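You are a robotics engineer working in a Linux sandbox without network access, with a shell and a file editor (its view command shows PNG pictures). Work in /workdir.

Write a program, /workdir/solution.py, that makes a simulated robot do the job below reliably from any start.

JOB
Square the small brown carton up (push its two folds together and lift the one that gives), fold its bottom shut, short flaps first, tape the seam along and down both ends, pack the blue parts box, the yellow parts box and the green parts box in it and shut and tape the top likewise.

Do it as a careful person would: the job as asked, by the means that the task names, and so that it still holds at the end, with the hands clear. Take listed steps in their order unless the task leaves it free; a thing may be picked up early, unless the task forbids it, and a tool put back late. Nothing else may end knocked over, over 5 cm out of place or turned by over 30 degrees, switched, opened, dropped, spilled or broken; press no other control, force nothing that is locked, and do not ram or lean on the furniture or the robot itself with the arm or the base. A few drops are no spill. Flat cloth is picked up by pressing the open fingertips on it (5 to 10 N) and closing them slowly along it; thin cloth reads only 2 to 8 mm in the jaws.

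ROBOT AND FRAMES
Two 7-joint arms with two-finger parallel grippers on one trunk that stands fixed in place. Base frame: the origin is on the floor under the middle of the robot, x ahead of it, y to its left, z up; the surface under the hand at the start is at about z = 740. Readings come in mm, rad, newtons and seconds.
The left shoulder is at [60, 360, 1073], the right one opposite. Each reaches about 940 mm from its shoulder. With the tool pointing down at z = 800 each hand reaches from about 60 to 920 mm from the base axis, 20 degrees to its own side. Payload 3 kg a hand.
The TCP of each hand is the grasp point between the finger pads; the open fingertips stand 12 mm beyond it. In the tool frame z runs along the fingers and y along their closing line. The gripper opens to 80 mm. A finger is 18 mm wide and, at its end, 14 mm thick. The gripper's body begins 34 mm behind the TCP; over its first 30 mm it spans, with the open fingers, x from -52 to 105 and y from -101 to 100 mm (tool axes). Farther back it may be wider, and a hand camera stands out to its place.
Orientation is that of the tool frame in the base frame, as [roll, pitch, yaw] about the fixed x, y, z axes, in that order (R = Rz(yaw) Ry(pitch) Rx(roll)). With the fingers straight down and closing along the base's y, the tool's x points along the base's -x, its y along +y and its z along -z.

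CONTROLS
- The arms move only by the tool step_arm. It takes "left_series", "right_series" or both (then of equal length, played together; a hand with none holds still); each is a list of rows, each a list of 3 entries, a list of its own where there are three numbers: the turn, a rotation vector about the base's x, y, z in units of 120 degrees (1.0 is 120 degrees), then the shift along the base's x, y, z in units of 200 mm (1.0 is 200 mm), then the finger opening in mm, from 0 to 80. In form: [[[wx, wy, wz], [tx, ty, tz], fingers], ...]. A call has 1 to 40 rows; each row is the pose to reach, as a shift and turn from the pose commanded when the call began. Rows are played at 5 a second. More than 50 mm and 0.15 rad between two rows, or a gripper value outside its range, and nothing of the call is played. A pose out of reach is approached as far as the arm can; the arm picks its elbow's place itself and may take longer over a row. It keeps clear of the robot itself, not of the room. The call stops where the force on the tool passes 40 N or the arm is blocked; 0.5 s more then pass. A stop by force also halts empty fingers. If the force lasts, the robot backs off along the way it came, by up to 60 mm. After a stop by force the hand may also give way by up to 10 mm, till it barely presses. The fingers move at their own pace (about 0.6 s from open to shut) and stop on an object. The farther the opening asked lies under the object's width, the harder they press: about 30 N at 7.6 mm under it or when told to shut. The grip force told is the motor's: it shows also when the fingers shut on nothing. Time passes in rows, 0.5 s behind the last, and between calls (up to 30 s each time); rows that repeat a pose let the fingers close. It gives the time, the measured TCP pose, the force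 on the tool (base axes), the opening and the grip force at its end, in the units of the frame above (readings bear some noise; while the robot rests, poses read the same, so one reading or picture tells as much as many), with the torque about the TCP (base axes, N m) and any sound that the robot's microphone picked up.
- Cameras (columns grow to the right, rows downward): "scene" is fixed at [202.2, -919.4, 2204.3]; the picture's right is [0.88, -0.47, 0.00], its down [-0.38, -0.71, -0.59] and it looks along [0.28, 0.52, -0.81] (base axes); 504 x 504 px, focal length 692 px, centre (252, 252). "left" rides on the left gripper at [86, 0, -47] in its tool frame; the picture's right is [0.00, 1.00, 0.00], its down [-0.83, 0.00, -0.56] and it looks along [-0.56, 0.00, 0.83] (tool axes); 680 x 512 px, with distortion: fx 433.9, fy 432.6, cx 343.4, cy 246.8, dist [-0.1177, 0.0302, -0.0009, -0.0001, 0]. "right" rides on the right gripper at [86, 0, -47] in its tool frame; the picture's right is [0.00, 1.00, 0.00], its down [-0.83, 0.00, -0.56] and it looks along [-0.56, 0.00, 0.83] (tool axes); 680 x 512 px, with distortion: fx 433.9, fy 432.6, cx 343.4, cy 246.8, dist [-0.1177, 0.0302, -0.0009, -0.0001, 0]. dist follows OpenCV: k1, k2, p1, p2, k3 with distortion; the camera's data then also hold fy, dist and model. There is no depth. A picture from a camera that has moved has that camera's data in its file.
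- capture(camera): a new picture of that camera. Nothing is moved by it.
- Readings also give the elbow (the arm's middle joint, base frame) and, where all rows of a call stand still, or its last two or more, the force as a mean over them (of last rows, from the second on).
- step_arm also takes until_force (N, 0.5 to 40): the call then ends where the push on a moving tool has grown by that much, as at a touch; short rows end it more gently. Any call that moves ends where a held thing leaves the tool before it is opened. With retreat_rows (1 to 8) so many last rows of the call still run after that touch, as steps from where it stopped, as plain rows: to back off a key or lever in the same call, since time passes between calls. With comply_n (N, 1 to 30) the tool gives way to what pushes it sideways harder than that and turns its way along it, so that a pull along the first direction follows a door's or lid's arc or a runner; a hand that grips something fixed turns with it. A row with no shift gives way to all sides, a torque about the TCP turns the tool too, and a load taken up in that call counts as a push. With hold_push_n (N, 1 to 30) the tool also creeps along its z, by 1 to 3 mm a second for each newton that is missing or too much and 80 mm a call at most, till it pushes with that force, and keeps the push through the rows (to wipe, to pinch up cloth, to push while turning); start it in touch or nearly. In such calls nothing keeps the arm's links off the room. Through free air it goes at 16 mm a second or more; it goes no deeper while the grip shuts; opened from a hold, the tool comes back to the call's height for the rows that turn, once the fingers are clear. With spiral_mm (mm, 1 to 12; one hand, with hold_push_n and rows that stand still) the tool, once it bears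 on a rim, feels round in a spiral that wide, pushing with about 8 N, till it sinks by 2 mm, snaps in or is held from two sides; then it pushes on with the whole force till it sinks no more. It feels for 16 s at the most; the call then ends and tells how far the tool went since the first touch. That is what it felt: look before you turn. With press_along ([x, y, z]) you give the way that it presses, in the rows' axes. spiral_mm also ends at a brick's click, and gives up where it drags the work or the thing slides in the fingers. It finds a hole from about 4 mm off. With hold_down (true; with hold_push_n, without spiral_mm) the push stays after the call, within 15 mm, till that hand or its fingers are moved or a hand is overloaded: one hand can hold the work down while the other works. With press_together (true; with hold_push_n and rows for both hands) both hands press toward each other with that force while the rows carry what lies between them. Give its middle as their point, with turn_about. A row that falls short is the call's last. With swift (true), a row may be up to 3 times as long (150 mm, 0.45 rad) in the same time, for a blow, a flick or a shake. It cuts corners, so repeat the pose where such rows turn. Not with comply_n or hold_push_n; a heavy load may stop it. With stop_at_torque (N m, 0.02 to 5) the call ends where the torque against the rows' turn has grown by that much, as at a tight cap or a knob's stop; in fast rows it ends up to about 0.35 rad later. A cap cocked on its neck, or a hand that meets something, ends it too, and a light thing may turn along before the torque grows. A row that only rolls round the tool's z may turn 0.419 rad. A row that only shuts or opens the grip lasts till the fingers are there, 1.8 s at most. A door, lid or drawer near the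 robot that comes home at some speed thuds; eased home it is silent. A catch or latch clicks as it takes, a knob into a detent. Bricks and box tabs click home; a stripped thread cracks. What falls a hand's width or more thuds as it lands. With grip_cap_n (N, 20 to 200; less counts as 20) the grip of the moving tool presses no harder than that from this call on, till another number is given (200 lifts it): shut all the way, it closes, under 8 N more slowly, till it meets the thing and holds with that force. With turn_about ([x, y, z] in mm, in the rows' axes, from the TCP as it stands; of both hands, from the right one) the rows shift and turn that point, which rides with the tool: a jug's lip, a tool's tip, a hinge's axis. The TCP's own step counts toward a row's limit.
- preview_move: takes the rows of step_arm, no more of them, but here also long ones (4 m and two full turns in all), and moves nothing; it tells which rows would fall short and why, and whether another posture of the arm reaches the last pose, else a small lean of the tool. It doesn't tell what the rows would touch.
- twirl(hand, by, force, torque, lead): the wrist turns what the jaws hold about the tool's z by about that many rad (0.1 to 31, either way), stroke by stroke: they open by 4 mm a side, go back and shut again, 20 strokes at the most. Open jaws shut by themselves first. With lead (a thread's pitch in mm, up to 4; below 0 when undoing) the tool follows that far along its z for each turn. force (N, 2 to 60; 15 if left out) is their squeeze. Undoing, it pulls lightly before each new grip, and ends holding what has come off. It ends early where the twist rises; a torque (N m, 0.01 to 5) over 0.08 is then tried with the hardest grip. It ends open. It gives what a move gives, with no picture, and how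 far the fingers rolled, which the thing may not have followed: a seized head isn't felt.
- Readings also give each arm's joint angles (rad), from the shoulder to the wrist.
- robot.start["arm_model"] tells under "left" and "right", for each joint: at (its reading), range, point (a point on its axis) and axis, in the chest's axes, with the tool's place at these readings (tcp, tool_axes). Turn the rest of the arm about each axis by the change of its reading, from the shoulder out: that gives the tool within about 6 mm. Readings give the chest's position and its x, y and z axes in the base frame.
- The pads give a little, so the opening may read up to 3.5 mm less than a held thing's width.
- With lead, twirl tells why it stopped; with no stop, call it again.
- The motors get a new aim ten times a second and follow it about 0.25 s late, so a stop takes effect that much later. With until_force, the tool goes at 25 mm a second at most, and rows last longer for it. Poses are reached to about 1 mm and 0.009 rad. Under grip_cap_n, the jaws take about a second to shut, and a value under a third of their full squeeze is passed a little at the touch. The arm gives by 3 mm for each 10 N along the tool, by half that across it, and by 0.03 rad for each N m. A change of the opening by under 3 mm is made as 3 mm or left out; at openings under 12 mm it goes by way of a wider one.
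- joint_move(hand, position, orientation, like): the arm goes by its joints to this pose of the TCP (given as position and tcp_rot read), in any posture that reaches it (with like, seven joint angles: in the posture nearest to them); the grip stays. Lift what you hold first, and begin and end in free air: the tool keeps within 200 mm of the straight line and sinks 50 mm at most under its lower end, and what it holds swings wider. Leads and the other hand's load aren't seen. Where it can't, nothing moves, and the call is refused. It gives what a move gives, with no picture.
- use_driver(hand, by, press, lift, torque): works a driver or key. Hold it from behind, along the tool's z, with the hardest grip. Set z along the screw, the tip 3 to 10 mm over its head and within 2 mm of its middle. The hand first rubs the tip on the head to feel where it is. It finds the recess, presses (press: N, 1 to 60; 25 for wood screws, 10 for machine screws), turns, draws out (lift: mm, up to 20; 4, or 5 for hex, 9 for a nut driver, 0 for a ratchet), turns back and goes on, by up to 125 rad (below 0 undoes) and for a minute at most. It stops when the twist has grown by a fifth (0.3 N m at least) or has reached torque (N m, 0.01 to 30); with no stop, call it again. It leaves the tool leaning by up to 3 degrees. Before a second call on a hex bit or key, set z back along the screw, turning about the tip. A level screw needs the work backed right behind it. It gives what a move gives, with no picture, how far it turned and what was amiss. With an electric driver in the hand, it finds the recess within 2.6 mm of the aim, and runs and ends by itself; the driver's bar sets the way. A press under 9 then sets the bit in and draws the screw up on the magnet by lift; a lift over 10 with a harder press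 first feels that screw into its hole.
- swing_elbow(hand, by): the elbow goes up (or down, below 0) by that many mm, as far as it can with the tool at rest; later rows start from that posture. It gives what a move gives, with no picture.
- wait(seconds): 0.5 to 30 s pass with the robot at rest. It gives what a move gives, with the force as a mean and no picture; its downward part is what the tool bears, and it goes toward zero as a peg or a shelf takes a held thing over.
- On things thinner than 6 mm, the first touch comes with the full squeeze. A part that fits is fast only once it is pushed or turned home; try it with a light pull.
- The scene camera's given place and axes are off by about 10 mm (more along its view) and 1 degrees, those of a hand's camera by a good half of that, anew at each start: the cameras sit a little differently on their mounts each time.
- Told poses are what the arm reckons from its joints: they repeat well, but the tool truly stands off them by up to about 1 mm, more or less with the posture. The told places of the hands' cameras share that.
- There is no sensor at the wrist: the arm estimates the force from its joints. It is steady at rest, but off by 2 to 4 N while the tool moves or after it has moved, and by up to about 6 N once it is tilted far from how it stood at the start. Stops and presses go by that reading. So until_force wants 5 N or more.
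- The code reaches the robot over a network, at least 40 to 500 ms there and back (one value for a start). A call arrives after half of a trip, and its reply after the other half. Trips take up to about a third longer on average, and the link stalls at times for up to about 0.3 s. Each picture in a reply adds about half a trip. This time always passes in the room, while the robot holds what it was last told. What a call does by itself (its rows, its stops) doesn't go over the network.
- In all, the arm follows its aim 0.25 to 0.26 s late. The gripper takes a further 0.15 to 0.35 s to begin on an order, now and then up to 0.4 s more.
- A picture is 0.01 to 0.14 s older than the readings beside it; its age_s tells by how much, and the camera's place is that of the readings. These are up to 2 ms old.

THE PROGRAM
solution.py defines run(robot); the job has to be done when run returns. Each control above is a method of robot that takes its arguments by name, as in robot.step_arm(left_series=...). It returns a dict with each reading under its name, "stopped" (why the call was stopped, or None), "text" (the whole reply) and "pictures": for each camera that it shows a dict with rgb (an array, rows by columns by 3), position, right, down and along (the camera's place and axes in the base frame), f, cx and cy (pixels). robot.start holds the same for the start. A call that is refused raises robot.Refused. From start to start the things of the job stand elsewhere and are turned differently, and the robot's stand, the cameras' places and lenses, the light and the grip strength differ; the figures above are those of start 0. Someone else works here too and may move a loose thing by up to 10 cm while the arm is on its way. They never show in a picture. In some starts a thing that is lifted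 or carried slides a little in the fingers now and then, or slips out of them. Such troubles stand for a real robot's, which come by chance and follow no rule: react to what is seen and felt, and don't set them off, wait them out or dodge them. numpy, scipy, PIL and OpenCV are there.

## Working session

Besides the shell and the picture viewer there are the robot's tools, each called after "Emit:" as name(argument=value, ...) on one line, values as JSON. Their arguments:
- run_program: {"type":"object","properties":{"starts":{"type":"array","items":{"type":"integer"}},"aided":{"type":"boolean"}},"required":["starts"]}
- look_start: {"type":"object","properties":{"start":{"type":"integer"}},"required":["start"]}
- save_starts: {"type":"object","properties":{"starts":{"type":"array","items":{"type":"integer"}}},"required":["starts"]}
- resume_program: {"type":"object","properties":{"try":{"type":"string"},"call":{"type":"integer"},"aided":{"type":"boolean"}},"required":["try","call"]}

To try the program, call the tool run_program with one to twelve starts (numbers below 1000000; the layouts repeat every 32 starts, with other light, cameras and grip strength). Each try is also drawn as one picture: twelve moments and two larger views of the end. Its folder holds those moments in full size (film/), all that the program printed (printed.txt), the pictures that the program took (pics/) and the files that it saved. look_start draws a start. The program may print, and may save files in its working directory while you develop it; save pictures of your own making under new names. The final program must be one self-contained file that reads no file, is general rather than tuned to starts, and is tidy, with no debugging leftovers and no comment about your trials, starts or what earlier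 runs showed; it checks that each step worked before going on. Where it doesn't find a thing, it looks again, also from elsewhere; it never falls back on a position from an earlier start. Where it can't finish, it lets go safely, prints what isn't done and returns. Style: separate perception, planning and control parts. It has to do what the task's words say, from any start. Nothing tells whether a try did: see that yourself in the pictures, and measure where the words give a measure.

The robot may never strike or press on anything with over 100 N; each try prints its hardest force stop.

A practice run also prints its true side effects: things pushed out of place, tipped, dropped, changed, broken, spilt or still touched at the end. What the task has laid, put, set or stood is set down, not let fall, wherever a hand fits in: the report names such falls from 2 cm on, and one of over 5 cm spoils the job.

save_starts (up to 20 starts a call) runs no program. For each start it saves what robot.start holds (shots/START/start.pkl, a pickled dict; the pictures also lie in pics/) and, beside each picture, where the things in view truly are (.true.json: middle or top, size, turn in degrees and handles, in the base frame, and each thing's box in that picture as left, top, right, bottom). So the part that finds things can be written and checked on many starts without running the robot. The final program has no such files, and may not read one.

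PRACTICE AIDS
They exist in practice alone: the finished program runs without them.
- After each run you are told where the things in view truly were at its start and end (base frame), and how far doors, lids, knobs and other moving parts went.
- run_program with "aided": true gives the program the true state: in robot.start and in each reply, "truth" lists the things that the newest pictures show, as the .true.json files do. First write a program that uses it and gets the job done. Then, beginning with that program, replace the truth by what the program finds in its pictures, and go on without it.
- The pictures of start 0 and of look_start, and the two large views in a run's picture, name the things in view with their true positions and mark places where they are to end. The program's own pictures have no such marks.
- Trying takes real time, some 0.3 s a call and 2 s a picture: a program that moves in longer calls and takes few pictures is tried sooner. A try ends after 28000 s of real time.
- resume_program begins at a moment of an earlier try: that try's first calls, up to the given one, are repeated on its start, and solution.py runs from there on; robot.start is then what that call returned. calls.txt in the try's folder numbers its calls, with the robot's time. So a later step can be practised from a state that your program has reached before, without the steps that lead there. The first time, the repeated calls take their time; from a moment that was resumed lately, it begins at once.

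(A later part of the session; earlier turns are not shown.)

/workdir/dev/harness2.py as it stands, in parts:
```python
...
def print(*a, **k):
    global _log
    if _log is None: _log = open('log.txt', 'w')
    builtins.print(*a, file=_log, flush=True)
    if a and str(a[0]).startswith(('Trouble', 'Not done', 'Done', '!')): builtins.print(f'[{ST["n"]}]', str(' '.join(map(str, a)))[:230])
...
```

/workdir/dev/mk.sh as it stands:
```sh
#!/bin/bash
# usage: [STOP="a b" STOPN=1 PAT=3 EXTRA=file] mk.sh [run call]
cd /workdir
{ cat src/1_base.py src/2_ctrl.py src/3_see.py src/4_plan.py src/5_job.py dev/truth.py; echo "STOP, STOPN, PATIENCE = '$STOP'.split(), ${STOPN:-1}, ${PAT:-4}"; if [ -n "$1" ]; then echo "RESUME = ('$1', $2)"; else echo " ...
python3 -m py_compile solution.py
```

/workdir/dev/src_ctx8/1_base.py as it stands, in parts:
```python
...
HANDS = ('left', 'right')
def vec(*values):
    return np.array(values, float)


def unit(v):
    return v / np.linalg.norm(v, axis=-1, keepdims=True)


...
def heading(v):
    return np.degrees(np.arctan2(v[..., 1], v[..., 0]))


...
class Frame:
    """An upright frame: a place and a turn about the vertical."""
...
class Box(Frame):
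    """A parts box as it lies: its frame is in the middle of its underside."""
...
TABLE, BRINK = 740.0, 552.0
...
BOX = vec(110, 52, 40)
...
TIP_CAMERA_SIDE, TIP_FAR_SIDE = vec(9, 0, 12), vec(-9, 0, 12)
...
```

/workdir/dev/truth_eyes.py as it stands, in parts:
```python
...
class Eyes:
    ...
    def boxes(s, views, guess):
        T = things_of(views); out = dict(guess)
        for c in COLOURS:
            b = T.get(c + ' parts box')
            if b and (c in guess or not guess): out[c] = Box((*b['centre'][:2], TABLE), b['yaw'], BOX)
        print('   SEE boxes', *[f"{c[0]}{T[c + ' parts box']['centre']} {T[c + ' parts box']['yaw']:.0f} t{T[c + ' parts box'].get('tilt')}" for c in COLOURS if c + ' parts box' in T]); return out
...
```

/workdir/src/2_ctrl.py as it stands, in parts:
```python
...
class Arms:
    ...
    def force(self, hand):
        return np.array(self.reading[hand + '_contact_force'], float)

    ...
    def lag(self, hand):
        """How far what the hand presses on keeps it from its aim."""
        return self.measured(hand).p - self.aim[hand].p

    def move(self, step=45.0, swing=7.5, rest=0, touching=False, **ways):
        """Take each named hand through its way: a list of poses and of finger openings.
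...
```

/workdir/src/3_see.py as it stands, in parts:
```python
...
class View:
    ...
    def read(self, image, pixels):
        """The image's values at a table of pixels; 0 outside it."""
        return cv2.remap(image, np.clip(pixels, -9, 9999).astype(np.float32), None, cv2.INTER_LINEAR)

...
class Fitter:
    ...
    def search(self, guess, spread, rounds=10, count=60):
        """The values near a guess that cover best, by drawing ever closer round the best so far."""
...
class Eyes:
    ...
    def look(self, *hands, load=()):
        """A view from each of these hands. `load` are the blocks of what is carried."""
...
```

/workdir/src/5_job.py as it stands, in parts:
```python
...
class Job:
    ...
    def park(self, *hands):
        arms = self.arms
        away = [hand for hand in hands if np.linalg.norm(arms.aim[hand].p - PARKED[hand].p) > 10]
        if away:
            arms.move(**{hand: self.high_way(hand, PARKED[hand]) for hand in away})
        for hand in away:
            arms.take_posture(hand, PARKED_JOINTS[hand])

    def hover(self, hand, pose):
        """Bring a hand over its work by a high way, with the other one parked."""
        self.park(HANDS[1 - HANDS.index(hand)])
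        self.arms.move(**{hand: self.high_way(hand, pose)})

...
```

View /workdir/runs/068_start103/pics/258_left.png

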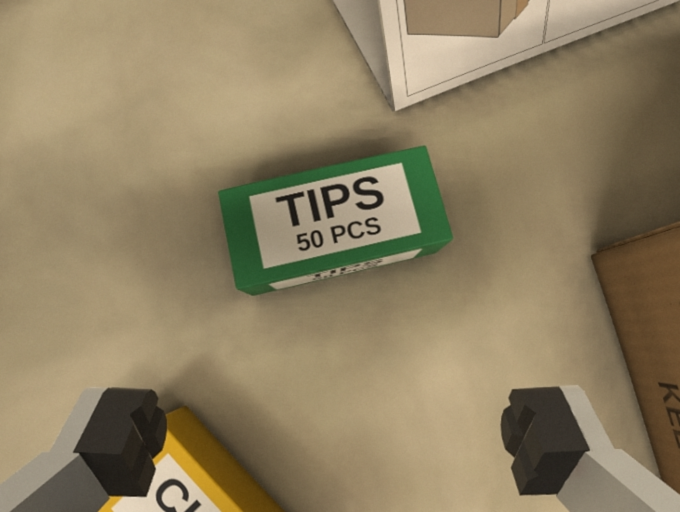

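View /workdir/runs/068_start103/film.png

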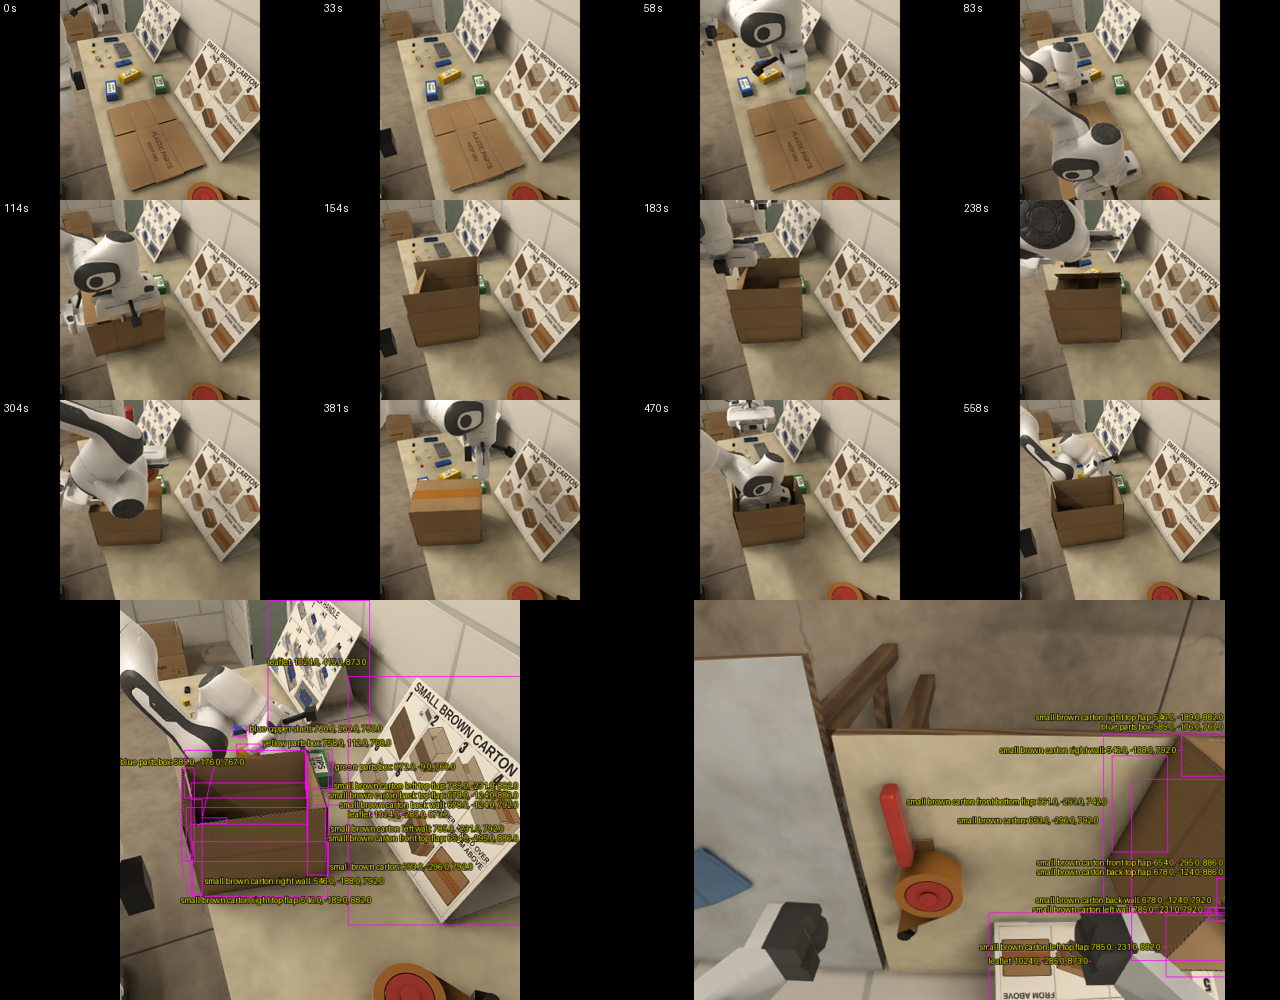

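```bash
cd /workdir; grep -n -i -B1 -A8 "drag" runs/067_start103/log.txt | head -150
```

```text
125-== pack @214 t=486
126:  PLAN [('green', 'drag', 'left', [656.0, 6.0], 79), ('yellow', 'lift', 'left', [620.0, 162.0], 90)] 3.2s
127-    [218] BOX green [874.1 -10.4 740. ] 78 40 err [ 0.1 -0.4 -0.5]  (0.97, 366, 0.95) 0.2s 
128-    [220] BOX green [874.1  -9.  740. ] 78 40 err [ 0.1  1.  -0.5]  (0.94, 244, 0.7) (0.94, 244, 0.7) (0.63, 277, 0.53) (0.77, 166, 0.52) 0.4s 
129:  [221] drag_box:1862 | l lag[-0.5 -1.5  2.5] F[-1.8  2.3  4.6] g0.0   
130-    [224] BOX green [877.7 -14.6 740. ] 78 40 err [ 0.7 -0.6 -0.7]  (0.0, 261, 0.04) (0.97, 226, 0.95) 0.2s 
131:  PLAN [('green', 'drag', 'left', [644.0, 6.0], 78), ('yellow', 'lift', 'left', [620.0, 162.0], 90)] 1.2s
132-    [226] BOX green [877.1 -14.3 740. ] 78 40 err [ 0.1 -0.3 -0.5]  (0.99, 361, 0.96) 0.1s 
133-    [228] BOX green [876.9 -12.8 740. ] 78 40 err [-0.1  1.2 -0.6]  (0.93, 253, 0.59) (0.9, 247, 0.69) (0.64, 279, 0.54) (0.82, 183, 0.7) 0.3s 
134:  [229] drag_box:1862 | l lag[-0.  -0.9  2.7] F[-1.5  3.6  2.5] g0.0   
135-    [232] BOX green None err None  (0.0, 253, 0.02) 0.1s ([882.0, -18.0, 760.0], 0)
136-    [234] BOX green [881.4 -17.1 740. ] 78 40 err [-0.6  0.9 -0.6]  (0.0, 334, 0.03) (0.76, 307, 0.97) 0.4s 
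137:  PLAN [('green', 'drag', 'left', [644.0, 6.0], 78), ('yellow', 'lift', 'left', [620.0, 162.0], 90)] 1.8s
138-    [236] BOX green [882.1 -18.4 740. ] 78 40 err [ 0.1 -0.4 -0.5]  (0.99, 366, 0.96) 0.2s 
139-    [238] BOX green [882.  -17.5 740. ] 78 40 err [-0.   0.5 -0.6]  (0.95, 249, 0.7) (0.95, 249, 0.7) (0.62, 280, 0.57) (0.78, 180, 0.53) 0.3s 
140:  [239] drag_box:1862 | l lag[-1.  -0.9  2.9] F[-1.9  3.3  4.3] g0.0   
141-    [242] BOX green None err None  (0.0, 258, 0.03) 0.1s ([884.0, -19.0, 760.0], 0)
142-    [244] BOX green [883.8 -18.7 740. ] 79 40 err [-0.2  0.3 -0.5]  (0.0, 298, 0.03) (0.77, 309, 0.97) 0.2s 
143:  PLAN [('green', 'drag', 'left', [644.0, 6.0], 79), ('yellow', 'lift', 'left', [620.0, 162.0], 90)] 1.2s
144-    [246] BOX green [884.7 -20.  740. ] 79 40 err [ 0.7 -1.  -0.5]  (0.99, 366, 0.97) 0.1s 
145-    [248] BOX green [884.5 -18.5 740. ] 78 40 err [ 0.5  0.5 -0.5]  (0.91, 247, 0.69) (0.91, 247, 0.69) (0.62, 282, 0.53) (0.83, 181, 0.53) 0.3s 
146:  [249] drag_box:1862 | l lag[-0.4 -0.5  2.7] F[-0.8  1.6  6. ] g0.0   
147-    [252] BOX green None err None  (0.0, 255, 0.03) 0.1s ([888.0, -23.0, 760.0], 0)
148-    [254] BOX green [887.4 -22.5 740. ] 78 40 err [-0.6  0.5  0.1]  (0.0, 264, 0.05) (0.76, 309, 0.97) 0.2s 
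149:  PLAN [('green', 'drag', 'left', [644.0, 6.0], 78), ('yellow', 'lift', 'left', [620.0, 162.0], 90)] 1.0s
150-    [256] BOX green [888.5 -23.4 740. ] 78 40 err [ 0.5 -0.4  0.1]  (1.0, 366, 0.96) 0.2s 
151-    [258] BOX green [888.  -22.2 740. ] 78 40 err [0.  0.8 0.1]  (0.91, 249, 0.7) (0.91, 249, 0.7) (0.5, 270, 0.39) (0.83, 181, 0.52) 0.3s 
152:  [259] drag_box:1862 | l lag[-1.  -0.8  2.7] F[-0.5  1.5  5.9] g0.0   
153-    [262] BOX green None err None  (0.0, 258, 0.03) 0.1s ([890.0, -24.0, 760.0], 0)
154-    [264] BOX green [890. -23. 740.] 78 40 err [-0.   1.  -0.2]  (0.0, 286, 0.04) (0.76, 307, 0.97) 0.2s 
155-  PLAN [('yellow', 'lift', 'left', [632.0, 150.0], 90)] 0.5s
156-    [266] BOX yellow [757.9 112.4 740. ] 20 40 err [-0.1  0.4  0.2]  (0.99, 396, 0.97) 0.1s 
157-    [268] BOX yellow [757.  111.9 740. ] 21 40 err [-1.  -0.1  1. ]  (0.98, 330, 0.88) 0.1s 
158-    [270] inhand pick yello c[ 8.2  0.5 13.3]  tilt 0 g50.8 z773
159-    [271] inhand lift_box yello c[ 8.3  0.1 13.1]  tilt 1 g50.8 z787
160-    [272] inhand set_box yello c[ 8.3 -0.3 13.5]  tilt 0 g50.8 z774
```

```bash
cd /workdir; python3 - <<'E'
import glob,re,numpy as np
for f in sorted(glob.glob('runs/0[3-6]*/log.txt')):
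    L=open(f).read().split('\n'); last={}
    for i,l in enumerate(L):
        if 'drag_box' in l and 'lag' in l:
            # previous BOX and next BOX
            pb=next((L[j] for j in range(i,-1,-1) if ' BOX ' in L[j]),'')
            nb=next((L[j] for j in range(i,len(L)) if ' BOX ' in L[j] and 'None' not in L[j]),'')
            m=re.search(r'BOX (\w+) \[\s*([-\d.]+)\s+([-\d.]+).*?\] (-?\d+)',pb); n=re.search(r'BOX (\w+) \[\s*([-\d.]+)\s+([-\d.]+).*?\] (-?\d+)',nb)
            if m and n and last.get('k')!=pb:
                last['k']=pb
                h='l' if '| l' in l else 'r'; S=np.array([60,360 if h=='l' else -360]); p=np.array([float(m[2]),float(m[3])]); q=np.array([float(n[2]),float(n[3])])
                d=np.linalg.norm(p-S); rel=(float(m[4])-np.degrees(np.arctan2(*(p-S)[::-1]))+90)%180-90
                print(f[5:18],m[1][:3],h,p.round(),f'd{d:.0f} lean{np.interp(d,[740,880],[8,42]):.0f} rel{rel:.0f} moved{np.linalg.norm(q-p):.0f}',l[l.index('lag'):][:50])
E
python3 - <<'E'
import cv2
im=cv2.imread('/workdir/runs/068_start103/pics/258_left.png')[370:512,40:200]
im=cv2.resize(im,None,fx=5,fy=5,interpolation=cv2.INTER_CUBIC)
cv2.imwrite('/tmp/m.png',(255*(im/255.)**0.5).astype('uint8'))
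E
```

```text
059_start41/l gre l [841.  43.] d843 lean33 rel82 moved219 lag[ 0.1 -0.3  2.8] F[-0.6 -1.7  4.4] g0.0   
061_start41/l blu l [654. -22.] d707 lean8 rel-57 moved63 lag[ 0.4 -0.4  2.7] F[-0.9 -0.3  6.8] g0.0   
061_start41/l yel r [ 850. -107.] d829 lean30 rel-34 moved93 lag[0.5 0.6 2.8] F[-1.4 -0.6  7.2] g0.0   
061_start41/l yel l [836. -15.] d862 lean38 rel11 moved110 lag[ 0.2 -0.4  2.7] F[-0.5  2.2  6.6] g0.0   
061_start51/l gre l [839. -94.] d902 lean42 rel-28 moved153 lag[ 0.2 -0.1  3. ] F[ 0.7 -4.7  3.4] g0.0   
061_start51/l blu l [655. -41.] d717 lean8 rel-52 moved88 lag[ 0.5 -1.   3.3] F[-1.5 -1.3  2.8] g0.0   
061_start51/l gre l [872.  55.] d868 lean39 rel-39 moved189 lag[-0.3 -1.   3. ] F[-4.3 -1.2  2.4] g0.0   
062_start66/l yel l [737. 122.] d718 lean8 rel-88 moved134 lag[-0.4 -0.7  3.4] F[-0.9 -1.1  5.9] g0.0   
062_start66/l gre l [869. 172.] d830 lean30 rel-13 moved86 lag[-0.1  0.2  3.5] F[ 2.4 -1.2  7.1] g0.0   
062_start69/l gre l [895.  66.] d885 lean42 rel-23 moved170 lag[-0.3 -0.7  2.8] F[0.9 2.3 3.4] g0.0   
062_start77/l yel r [906. -98.] d886 lean42 rel3 moved226 lag[ 0.2 -0.4  2.9] F[0.9 1.3 6.3] g0.0   
062_start80/l yel l [754.   2.] d781 lean18 rel-60 moved66 lag[1.1 0.2 2.6] F[-2.3 -0.9  4. ] g0.0   
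062_start80/l gre l [872. -31.] d901 lean42 rel-59 moved202 lag[ 0.2 -0.2  2.2] F[ 2.3 -1.2  6. ] g0.0   
063_start100/ gre l [902. 118.] d876 lean41 rel5 moved194 lag[-0.1 -0.6  2.5] F[-2.3 -0.   4. ] g0.0   
063_start35/l gre l [890. 117.] d865 lean38 rel5 moved250 lag[ 0.5 -0.9  3.3] F[ 3.6  0.  12.7] g0.0   
063_start75/l yel l [826.  99.] d809 lean25 rel-68 moved209 lag[ 0.1 -0.4  3.3] F[ 0.1 -0.8  2.5] g0.0   
063_start77/l yel r [906. -97.] d886 lean42 rel3 moved225 lag[ 1.1 -0.   3.1] F[0.1 0.1 8.9] g0.0   
063_start77/l gre l [826.  22.] d837 lean32 rel-2 moved146 lag[-0.2 -0.2  3. ] F[ 0.3 -4.3  6.2] g0.0   
063_start85/l blu l [794.  55.] d795 lean21 rel16 moved83 lag[-1.  -1.   3.4] F[0.9 2.6 5.7] g0.0   
063_start85/l yel l [671. 126.] d655 lean8 rel-58 moved112 lag[-0.2 -0.3  3.1] F[0.3 2.7 5.5] g0.0   
063_start90/l gre l [919. 209.] d872 lean40 rel-28 moved302 lag[ 0.1 -1.   2.4] F[-1.   1.6  3.5] g0.0   
063_start95/l gre l [821.   4.] d840 lean32 rel10 moved39 lag[ 0.6 -0.8  3.7] F[2.1 0.5 5. ] g0.0   
063_start95/l gre l [848.  30.] d854 lean36 rel8 moved114 lag[-0.5 -0.4  3.6] F[ 1.6 -0.5  7.6] g0.0   
067_start100/ gre l [902. 118.] d876 lean41 rel5 moved197 lag[ 0.1 -0.2  2.6] F[-1.8  2.5  7.5] g0.0   
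067_start103/ gre l [874.  -9.] d894 lean42 rel-78 moved7 lag[-0.5 -1.5  2.5] F[-1.8  2.3  4.6] g0.0   
067_start103/ gre l [877. -13.] d898 lean42 rel-77 moved6 lag[-0.  -0.9  2.7] F[-1.5  3.6  2.5] g0.0   
067_start103/ gre l [882. -18.] d905 lean42 rel-77 moved2 lag[-1.  -0.9  2.9] F[-1.9  3.3  4.3] g0.0   
067_start103/ gre l [884. -18.] d907 lean42 rel-77 moved5 lag[-0.4 -0.5  2.7] F[-0.8  1.6  6. ] g0.0   
067_start103/ gre l [888. -22.] d912 lean42 rel-77 moved2 lag[-1.  -0.8  2.7] F[-0.5  1.5  5.9] g0.0   
067_start115/ gre l [840. -95.] d903 lean42 rel-28 moved154 lag[-0.4 -1.   3.6] F[0.5 1.6 3.1] g0.0   
067_start115/ blu l [656. -40.] d718 lean8 rel-51 moved98 lag[0.1 0.  3.2] F[-0.3  2.1  6.5] g0.0   
067_start115/ yel l [ 804. -110.] d880 lean42 rel-64 moved187 lag[0.7 0.2 3.4] F[-1.2  1.9  4.8] g0.0   
067_start77/l yel r [906. -98.] d885 lean42 rel3 moved224 lag[0.5 0.1 2.8] F[-1.9  0.3  9.2] g0.0   
```

View /tmp/m.png

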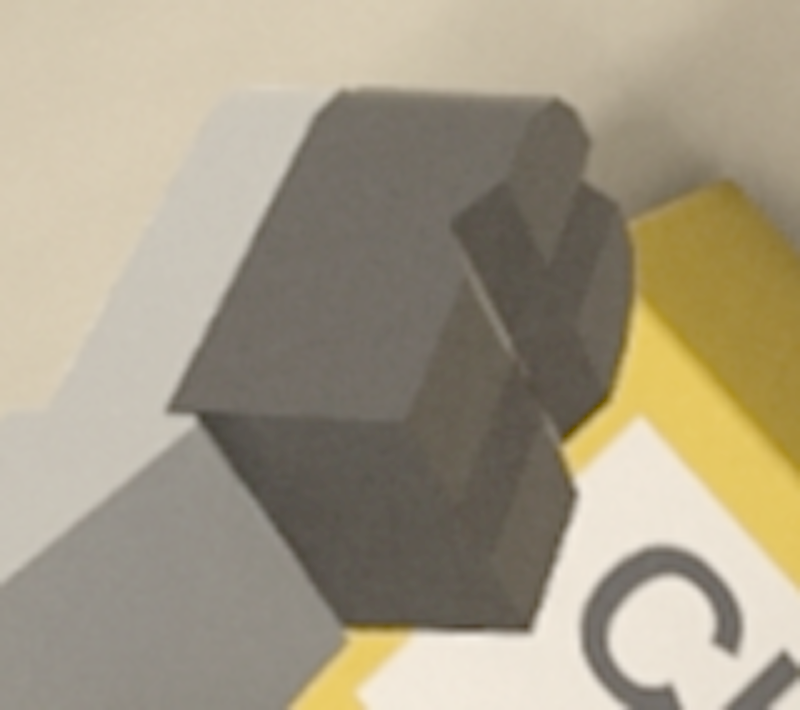

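```bash
cd /workdir; cat > dev/x5.py <<'E'
def experiment(job):
    arms = job.arms; job.park(*HANDS); hand = 'left'; S = vec(60, 360, 1073)
    def box():
        x = next(x for x in arms.reading['truth'] if x['name'].startswith('green')); return Box((*x['centre'][:2], TABLE), x['yaw'], BOX), x['tilt']
    def pose(p, lean, above):
        h = heading(p - S); return Frame(vec(*p[:2], TABLE + 40 + above), h).pose((0, 0, 0), 0, lean, -180, by=TIP_FAR_SIDE)
    b = job.boxes['green']; out = unit((b.p - S) * (1, 1, 0))
    arms.opening[hand] = 0; job.hover(hand, pose(b.p - 80 * out, 45, 100)); job.eyes.look(hand)
    for inset, depth, lean in ((26, 3, 46), (26, 5, 46), (26, 7, 46), (20, 7, 46), (16, 7, 46), (26, 10, 46), (26, 3, 42), (26, 3, 35), (26, 5, 35), (26, 3, 25), (26, 3, 15), (26, 2, 15), (26, 3, 46)):
        b, _ = box(); u = -unit((b.p - S) * (1, 1, 0)); lu = u @ b.R
        p = b.p + u * (26 / abs(lu[1]) - inset)
        try:
            arms.move(left=pose(p, lean, 12), step=10)
            arms.move(left=pose(p, lean, -depth), step=4, rest=1, touching=True); l0 = arms.lag(hand); b0, t0 = box()
            arms.move(left=pose(p + 20 * u, lean, -depth), step=6, rest=1, touching=True); l1 = arms.lag(hand); b1, t1 = box(); F = arms.force(hand)
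            arms.move(left=pose(p + 20 * u, lean, 12), step=6); b2, t2 = box()
            print('! D', inset, depth, lean, f'd{np.linalg.norm((p - S)[:2]):.0f}', l0, l1, F, 'moved', [round(float((x.p - b.p) @ u)) for x in (b0, b1, b2)], t0, t1, t2, b2.yaw - b.yaw)
        except Trouble as t: print('! D', inset, depth, lean, str(t)[:80])
E
EXTRA=dev/x5.py dev/mk.sh 067_start103 214
```

```text
(no output)
```

Emit:
resume_program(try="runs/067_start103", call=214, aided=true)

```text
start 103: the program ran to its end; ended at 578 s after 55 calls; force stops 0; side effects: none; picture: runs/069_start103/film.png
truly, at the start (base frame, mm): small brown carton middle [730.0, -200.0, 742.0], turned -90.0 degrees; blue parts box middle [643.0, 27.0, 760.0], turned 81.0 degrees; small brown carton inside top [685.0, -200.0, 828.0], turned -90.0 degrees; yellow parts box middle [758.0, 112.0, 760.0], turned -160.0 degrees; green parts box middle [874.0, -10.0, 760.0], turned -101.0 degrees; red button middle [640.0, 280.0, 746.0], turned -90.0 degrees; blue upper shell middle [760.0, 260.0, 750.0], turned 5.0 degrees; small brown carton back bottom flap middle [636.0, -370.0, 752.0], turned to 0.0 degrees (shut 90.0, open 0.0); cream shaft socket middle [633.0, 359.0, 750.0], turned -80.0 degrees; white catch middle [699.0, 365.0, 745.0], turned -105.0 degrees; small brown carton right bottom flap middle [640.0, -405.0, 745.0], turned to -0.0 degrees (shut 90.0, open 0.0); small brown carton front bottom flap middle [636.0, -200.0, 742.0], turned to 0.0 degrees (shut 90.0, open 0.0); small brown carton left bottom flap middle [640.0, -165.0, 749.0], turned to 0.0 degrees (shut 90.0, open 0.0); small brown carton back wall middle [730.0, -370.0, 752.0],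 turned to 178.0 degrees (shut 90.0, open 0.0); steel spring middle [695.0, 445.0, 744.0], turned -90.0 degrees; yellow lock block middle [620.0, 455.0, 748.0], turned -70.0 degrees
truly, at the end (base frame, mm): small brown carton middle [653.0, -296.0, 792.0], turned 170.0 degrees; blue parts box middle [585.0, -176.0, 767.0], turned 81.0 degrees; yellow parts box middle [755.0, 119.0, 760.0], turned -160.0 degrees; green parts box middle [771.0, 34.0, 760.0], turned -109.0 degrees; small brown carton back wall middle [678.0, -124.0, 792.0], turned to 92.3 degrees (shut 90.0, open 0.0); small brown carton back top flap middle [678.0, -124.0, 886.0], turned to 0.2 degrees (shut 90.0, open 0.0); blue upper shell middle [760.0, 260.0, 750.0], turned 5.0 degrees; small brown carton back bottom flap middle [670.0, -166.0, 742.0], turned to 90.1 degrees (shut 90.0, open 0.0); small brown carton left wall middle [785.0, -231.0, 792.0], turned to 87.7 degrees (shut 90.0, open 0.0); small brown carton left top flap middle [785.0, -231.0, 882.0], turned to 0.0 degrees (shut 90.0, open 0.0); small brown carton right wall middle [546.0, -188.0, 792.0], turned to 87.7 degrees (shut 90.0, open 0.0); small brown carton front bottom flap middle [661.0, -253.0, 742.0], turned to 90.1 degrees (shut 90.0, open 0.0); small brown carton right top flap middle [546.0, -189.0, 882.0], turned to -0.0 degrees (shut 90.0, open 0.0); small brown carton front top flap middle [654.0, -295.0, 886.0], turned to 1.0 degrees (shut 90.0, open 0.0); leaflet middle [1024.0, -285.0, 873.0], turned -90.0 degrees
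truly, parts that move: small brown carton back bottom flap turns from 90 (shut) to 0 (open) degrees: 0 at the start, 0 to 90.1 on the way, 90.1 at the end; small brown carton right bottom flap turns from 90 (shut) to 0 (open) degrees: -0 at the start, -0 to 89.8 on the way, 89.8 at the end; small brown carton front bottom flap turns from 90 (shut) to 0 (open) degrees: 0 at the start, 0 to 90.1 on the way, 90.1 at the end; small brown carton left bottom flap turns from 90 (shut) to 0 (open) degrees: 0 at the start, 0 to 89.8 on the way, 89.8 at the end; small brown carton back wall turns from 90 (shut) to 0 (open) degrees: 178 at the start, 92.3 to 178 on the way, 92.3 at the end; small brown carton back top flap turns from 90 (shut) to 0 (open) degrees: 0.2 at the start, 0.2 to 0.2 on the way, 0.2 at the end; small brown carton left top flap turns from 90 (shut) to 0 (open) degrees: 0 at the start, 0 to 0 on the way, 0 at the end; small brown carton front top flap turns from 90 (shut) to 0 (open) degrees: 1 at the start, 1 to 1 on the way, 1 at the end
[221] ! D 26 3 46 d893 [ 0.4 -0.5  2.3] [ 0.5 -0.9  2.3] [-3.2 -1.6  3.3] moved [0, 0, 0] 0 0 0 0.0
[225] ! D 26 5 46 d893 [0.2 0.1 4.6] [ 0.1 -0.8  4.5] [-1.3 -2.5  5.5] moved [0, 0, 0] 0 0 0 0.0
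[229] ! D 26 7 46 d893 [ 1.4 -1.3  6.3] [ 1.  -1.6  6.3] [-2.9 -1.5  9.2] moved [0, 0, 0] 0 0 0 0.0
[233] ! D 20 7 46 d887 [ 1.2 -0.6  6.3] [1.  0.5 6.4] [-2.7 -0.6  9.8] moved [0, 0, 0] 0 0 0 0.0
[237] ! D 16 7 46 d883 [ 0.6 -0.7  6.1] [ 0.9 -0.6  6.4] [-2.5 -2.1  8.2] moved [0, 1, 1] 0 2 0 0.0
[241] ! D 26 10 46 d892 [ 2.3 -1.2  9.1] [ 1.6 -1.8  9.1] [-3.4 -1.9 14.1] moved [0, 0, 0] 0 0 0 0.0
[245] ! D 26 3 42 d892 [0.2 0.1 2.7] [0.1 0.6 2.4] [-2.6 -1.5  6.1] moved [0, 17, 17] 0 0 0 -1.0
[249] ! D 26 3 35 d875 [-0.1 -0.2  2.3] [ 0.3 -0.5  2.4] [-1.7 -1.4  5.1] moved [0, 18, 19] 0 0 0 -2.0
[253] ! D 26 5 35 d856 [1.1 0.1 4.3] [ 1.8 -0.8  4.4] [ 0.  -1.2  6.5] moved [0, 19, 21] 0 0 0 0.0
[257] ! D 26 3 25 d835 [ 0.8 -0.5  2.6] [ 0.9 -1.2  2.6] [ 0.4 -1.9  5.4] moved [0, 17, 18] 0 0 0 0.0
[261] ! D 26 3 15 d817 [ 0.  -0.5  2.8] [-0.2 -0.5  2.5] [-0.2 -0.5  1.6] moved [0, 18, 18] 0 0 0 0.0
[265] ! D 26 2 15 d798 [0.3 0.5 1.6] [0.8 0.9 1.5] [-0.5 -2.   1.9] moved [0, 17, 17] 0 0 0 -5.0
[269] ! D 26 3 46 d782 [-0.  -0.5  2.7] [ 0.2 -1.2  2.6] [-2.1 -0.9  6.2] moved [0, 0, 0] 0 0 0 0.0
```

```bash
cd /workdir; cp -r src dev/src_ctx9; cat dev/plantest.py; cat dev/ed.py; grep -h "! moved" runs/06[1-7]*/log.txt | grep -v liftbox | sort | uniq | head -30; grep -H "! slip" runs/06[0-7]*/log.txt
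```

```text
import sys,time,pickle; sys.path.insert(0,'/workdir/dev')
for f in ('1_base','2_ctrl','4_plan'): exec(compile(open(f'/workdir/src/{f}.py').read(),f,'exec'))
from lay import things; ATTEMPTS=60
G=pickle.load(open('/workdir/dev/guns.pkl','rb'))
S=0.42; W,H=400,225; im=np.full((H*8,W*4,3),255,np.uint8); COL=dict(blue=(255,0,0),yellow=(0,190,220),green=(0,150,0))
seed=int(sys.argv[1]); rng=np.random.default_rng(seed); L=list(map(int,sys.argv[2:])) or range(32)
for s in L:
    T=things(s); o=np.array([(s%4)*W,(s//4)*H]); px=lambda p:(o+np.array([(480-p[1])*S,(1030-p[0])*S])).astype(int)
    poly=lambda P,col,t=1:cv2.polylines(im,[np.array([px(p) for p in P])],True,col,t)
    c=T['small brown carton']; flat=Carton((*c['centre'][:2],740),c['yaw']+90,2); gun=Frame((G[s][0]-10,G[s][1],769),G[s][2] if abs(G[s][2])<40 else 5)
    boxes={k:Box((*T[k+' parts box']['centre'][:2],740),T[k+' parts box']['yaw'],BOX) for k in COLOURS}
    sh=380-T.get('red button',{'centre':[0,380]})['centre'][1]
    outl=[Frame((x,y-sh,0),a).points(rectangle(u,v)) for x,y,a,u,v in ((640,380,0,14,14),(765,360,5,56,25),(633,459,0,14,20),(699,465,0,11,15),(695,545,0,7,9),(620,555,0,14,14),(791,517,0,40,88))]+[rectangle((925,1100),(300-sh,900)),rectangle((920,1100),(-700,36-sh))]
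    clutter=Room(outl).distance==0
    for P in outl: poly(P,(100,100,100))
    if seed:
        k=rng.choice(COLOURS); free=Room([b.outline() for n,b in boxes.items() if n!=k]+[flat.points(rectangle(138,(RIGHT_FOLD,LEFT_FOLD))),rectangle((0,540),900)],clutter)
        for _ in range(50):
            a=rng.uniform(0,360); b=Box(boxes[k].p+rng.uniform(60,100)*vec(cos(a),sin(a),0),boxes[k].yaw,BOX)
            if free.around(b.p,np.array(b.yaw),over_rectangle(55,26))>12 and b.p[0]<870: boxes[k]=b; break
    place=squaring_place(flat,gun)
    poly(place.points(rectangle(138,(0,120))),(40,90,140)); poly(footprint(station(0),0),(255,180,255)); cv2.rectangle(im,o,o+(W,H),(0,0,0))
    for k,b in boxes.items(): poly(b.outline(),COL[k])
    t=time.time(); line=f'{s:2d} y{place.p[1]:.0f} '
    def do(planner,allowed,thick):
        global line
        for n in range(6):
            plan=planner.plan(boxes,allowed)
            if not plan: return
            for k,kind,hand,b in plan:
                line+=f'{k[0]}:{kind[0]}{hand[0]} '
                b=Box(b.p+np.r_[rng.normal(0,1.5,2),0],b.yaw+rng.normal(0,2 if kind=='drag' else 1),b.size)
                cv2.line(im,px(boxes[k].p),px(b.p),COL[k]); boxes[k]=b
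                if thick: poly(b.outline(),COL[k],2)
            line+='. '
        line+='LOOP '
    try:
        do(clearing_planner(clutter,flat,place),dict.fromkeys(COLOURS,2),True); line+='| '
        do(turning_planner(clutter,Frame((680,-220,923),76)),dict.fromkeys(COLOURS,2),True); line+='| '
        for k in COLOURS: do(packing_planner(clutter,station(0)),{k:0},False); del boxes[k]; line+='/ '
    except Trouble as e: line+='FAIL '+str({k:(b.p[:2].round().tolist(),round(b.yaw)) for k,b in boxes.items()})
    print(line,f'{time.time()-t:.0f}s',flush=True); cv2.putText(im,str(s),o+(3,14),0,.5,(0,0,0))
cv2.imwrite(f'/tmp/p{seed}.png',im)
class ed:
    def __init__(s,name): s.p='/workdir/'+(name if '/' in name else 'src/'+name+'.py'); s.s=open(s.p).read()
    def __enter__(s): return s
    def __exit__(s,t,*a):
        if t is None: open(s.p,'w').write(s.s)
    def rep(s,a,b,n=1):
        assert s.s.count(a)==n,(s.s.count(a),a); s.s=s.s.replace(a,b)
    def between(s,a,b,new):
        i=s.s.index(a); j=s.s.index(b,i) if b else len(s.s); s.s=s.s[:i]+new+s.s[j:]
! moved blue p [632.  82. 760.] -> [635. 148. 760.] tilt 0 in pick
! moved green  [656.  30. 760.] -> [681.  98. 760.] tilt 0 in pick
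! moved green  [716.  -5. 760.] -> [750.  87. 760.] tilt 0 in pick
! moved green  [801. 163. 760.] -> [749. 105. 760.] tilt 0 in dragbox
! moved green  [857. -65. 760.] -> [918. -37. 760.] tilt 0 in dragbox
! moved yellow [655.  31. 760.] -> [617.  67. 760.] tilt 0 in pick
! moved yellow [705.  55. 760.] -> [704.  73. 760.] tilt 0 in lookround
! moved yellow [730. -60. 760.] -> [ 803. -110.  760.] tilt 0 in pick
! moved yellow [730. 140. 760.] -> [775. 114. 760.] tilt 0 in pick
! moved yellow [731.  41. 760.] -> [767.  88. 760.] tilt 0 in pick
! moved yellow [767.  88. 760.] -> [786. 113. 760.] tilt 0 in pick
runs/063_start100/log.txt:! slip at [array([621., 171., 922.])] [('pack', 1811)] 
runs/063_start75/log.txt:! slip at [array([715.,  -6., 833.])] [('lift_box', 1782), ('arrange', 1730)] 
runs/063_start75/log.txt:! slip at [array([706.,  -4., 834.])] [('lift_box', 1782), ('arrange', 1730)] 
runs/063_start77/log.txt:! slip at [array([675.,   6., 994.])] [('pack', 1811)] thud
runs/063_start94/log.txt:! slip at [array([713.,  58., 949.])] [('pack', 1811)] 
runs/064_start72/log.txt:! slip at [array([ 821., -302., 1059.])] [('lay_tape', 1640), ('tape_seam', 1556)] thud
runs/067_start100/log.txt:! slip at [array([742.,  -7., 970.])] [('pack', 1877)] thud
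```

```bash
cd /workdir; grep -v "^    \[" runs/064_start72/log.txt | grep -n -A25 "! slip" | cut -c1-200 | head -60; cat runs/064_start72/printed.txt | cut -c1-220 | tail; cat runs/065_start72/printed.txt | cut -c1-220| tail;  cat runs/067_start72/printed.txt | cut -c1-220| tail -5
```

```text
4:! slip at [array([ 821., -302., 1059.])] [('lay_tape', 1640), ('tape_seam', 1556)] thud
5-! thud in [('lay_tape', 1640), ('tape_seam', 1556)]
6-Trouble in tape_seam: a move was halted (stopped in row 35 (right hand): the held thing left the tool; the commanded pose is now the measured one).
7-  [352] withdraw:1316 | r lag[-0.9  0.5  0.3] F[5.8 1.2 1.4] g0.0   
8-  [354] withdraw:1316 | l lag[-0.4 -1.4 11. ] F[ 2.9 -2.8  2.3] g79.9   
9-== look_round @355 t=634
10-! stopped
[351] ! slip at [array([ 821., -302., 1059.])] [('lay_tape', 1640), ('tape_seam', 1556)] thud
[351] ! thud in [('lay_tape', 1640), ('tape_seam', 1556)]
[351] Trouble in tape_seam: a move was halted (stopped in row 35 (right hand): the held thing left the tool; the commanded pose is now the measured one).
[355] ! stopped
[359] ! stopped
[182] Trouble in tape_seam: the tape does not reach down both ends.
[253] Trouble in tape_seam: the tape does not reach down both ends.
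[324] Trouble in tape_seam: the tape does not reach down both ends.
[395] Trouble in tape_seam: the tape does not reach down both ends.
[396] Not done: shutting and taping its bottom; packing the blue parts box; packing the yellow parts box; packing the green parts box; shutting and taping its top.
```

```bash
cd /workdir; cat runs/064_start72/log.txt | cut -c1-200 | head; cat runs/065_start72/log.txt | cut -c1-200 | head -20; ls runs/064_start72 runs/064_start72/film; grep -n "experiment" -A25 runs/065_start72/solution.py | tail -30
```

```text
== tape_seam @335 t=574
  [340] tape_seam:1553 | l lag[-0.4 -1.  12. ] F[ 3.1 -1.9 24.6] g79.9   
    [342] CARTON see_carton [ 657.7 -227.7  923. ] 65.5 op87.8 [90. 90. 90. 90.] err[-0.9  0.5 -0.3  0.1] [-0. -0. -0. -0.] (8, 0.97, 1382, 0.94) 0.6s 
    [345] GUN [ 703.8 -655.6  769. ] 3.3 err [-2.   0.6  0.3] (1.0, 415) 0.1s
    [347] GUN [ 704.5 -655.8  769. ] 3.3 err [-1.5  0.3  0.3] (0.98, 225) 0.1s
    [349] inhand grasp_gun red t c[-39.2  17.1   0.1] h[53.9 -0.6  0.1] tilt 0 g21.8 z769
    [350] inhand take_gun red t c[-40.   17.1  -0. ] h[54.1 -0.6 -0.1] tilt 1 g21.8 z1000
  [351] lay_tape:1640 | r lag[0. 0. 0.] F[5.1 0.9 1.3] g0.0 thud stopped in row 35 (right hand): the held thing left the tool 
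! slip at [array([ 821., -302., 1059.])] [('lay_tape', 1640), ('tape_seam', 1556)] thud
! thud in [('lay_tape', 1640), ('tape_seam', 1556)]
== tape_seam @335 t=574
  [337] bring_left:1518 | l lag[1.3 1.  0.4] F[ 2.5 -4.1  2.7] g79.9   
  [340] tape_seam:1553 | l lag[-0.3 -1.8 12. ] F[ 2.8 -1.6 26.2] g79.9   
    [342] CARTON see_carton [ 658.  -227.3  923. ] 65.5 op87.6 [90. 90. 90. 90.] err[-1.   0.1 -0.2 -0.1] [-0. -0. -0.  0.] (8, 0.97, 1375, 0.94) 0.5s 
    [345] GUN [ 703.4 -655.6  769. ] 3.3 err [-2.5  0.6  0.3] (1.0, 420) 0.1s
    [347] GUN [ 704.8 -655.9  769. ] 3.4 err [-1.1  0.2  0.4] (0.99, 228) 0.1s
    [349] inhand grasp_gun red t c[-38.9  17.2  -0. ] h[54.5 -0.8  0.3] tilt 0 g21.8 z769
    [350] inhand take_gun red t c[-39.4  17.1   0.1] h[54.6  0.1  0.5] tilt 0 g21.8 z999
    [351] inhand tape_seam red t c[-38.8  16.9   0.8] h[54.8 -0.3 -2. ] tilt 61 g21.8 z1120
  [352] tape_seam:1556 | r lag[0.2 0.4 0.4] F[ 5.9  0.5 -3.3] g21.8   
    [352] inhand tape_seam red t c[-38.7  17.1   1.8] h[54.8  0.1 -1.3] tilt 91 g21.8 z1171
    [353] inhand tape_seam red t c[-39.   17.3   0.5] h[54.3  0.2 -2. ] tilt 92 g21.8 z1141
  [354] tape_seam:1556 | r lag[-0.3  0.1 -1. ] F[ 6.5  1.  -1.7] g21.8   
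    [354] inhand tape_seam red t c[-38.2  17.6   1. ] h[55.2  0.2 -2. ] tilt 92 g21.8 z1110
    [355] inhand tape_seam red t c[-39.4  17.9   0.8] h[55.   0.6 -2.1] tilt 92 g21.8 z1087
  [356] tape_seam:1556 | r lag[ 0.1 -0.5  0.1] F[ 6.3 -0.3 -2. ] g21.8   
    [356] inhand tape_seam red t c[-39.3  17.8   0.9] h[54.1  0.5 -2. ] tilt 92 g21.8 z1066
    HELD tapeseam red t c[-39.3  17.8   0.9] h[54.1  0.1 -1.1] tilt 92 g21.8
    [359] inhand tape_seam red t c[-38.6  16.9   0.8] h[54.8  0.  -1.8] tilt 91 g21.8 z1041
! stopped
runs/064_start72:
calls.txt
film
film.png
log.txt
pics
printed.txt
solution.py
state.pkl
v341_tapeseam_l.pkl
v342_tapeseam_r.pkl
v345_graspgun_r.pkl
v347_graspgun_r.pkl

runs/064_start72/film:
00_0s.png
01_33s.png
02_63s.png
03_87s.png
04_113s.png
05_144s.png
06_191s.png
07_240s.png
08_303s.png
09_388s.png
10_513s.png
11_634s.png
2007:    try: globals().get('experiment', Job.run)(job)
2008-    except SystemExit: print('! stopped')
2009-    except Exception: print('! ' + traceback.format_exc()[-220:]); print(traceback.format_exc())
2010-_old = Job.lay_tape
2011-def lay_tape(self):
2012-    arms, carton = self.arms, self.carton
2013-    start = gun_way(carton, [TAPE_START])[0]
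2014-    for p in [Pose.leaning((680, -420, 1120), 80, 60, -55), start + 130 * Z, start + 100 * Z, start + 70 * Z, start + 45 * Z, start + 25 * Z]:
2015-        arms.move(right=p, step=25, swing=5)
2016-    self.eyes.look('left', 'right')
2017-    arms.move(right=start, step=25)
2018-    raise SystemExit
2019-Job.lay_tape = lay_tape
```

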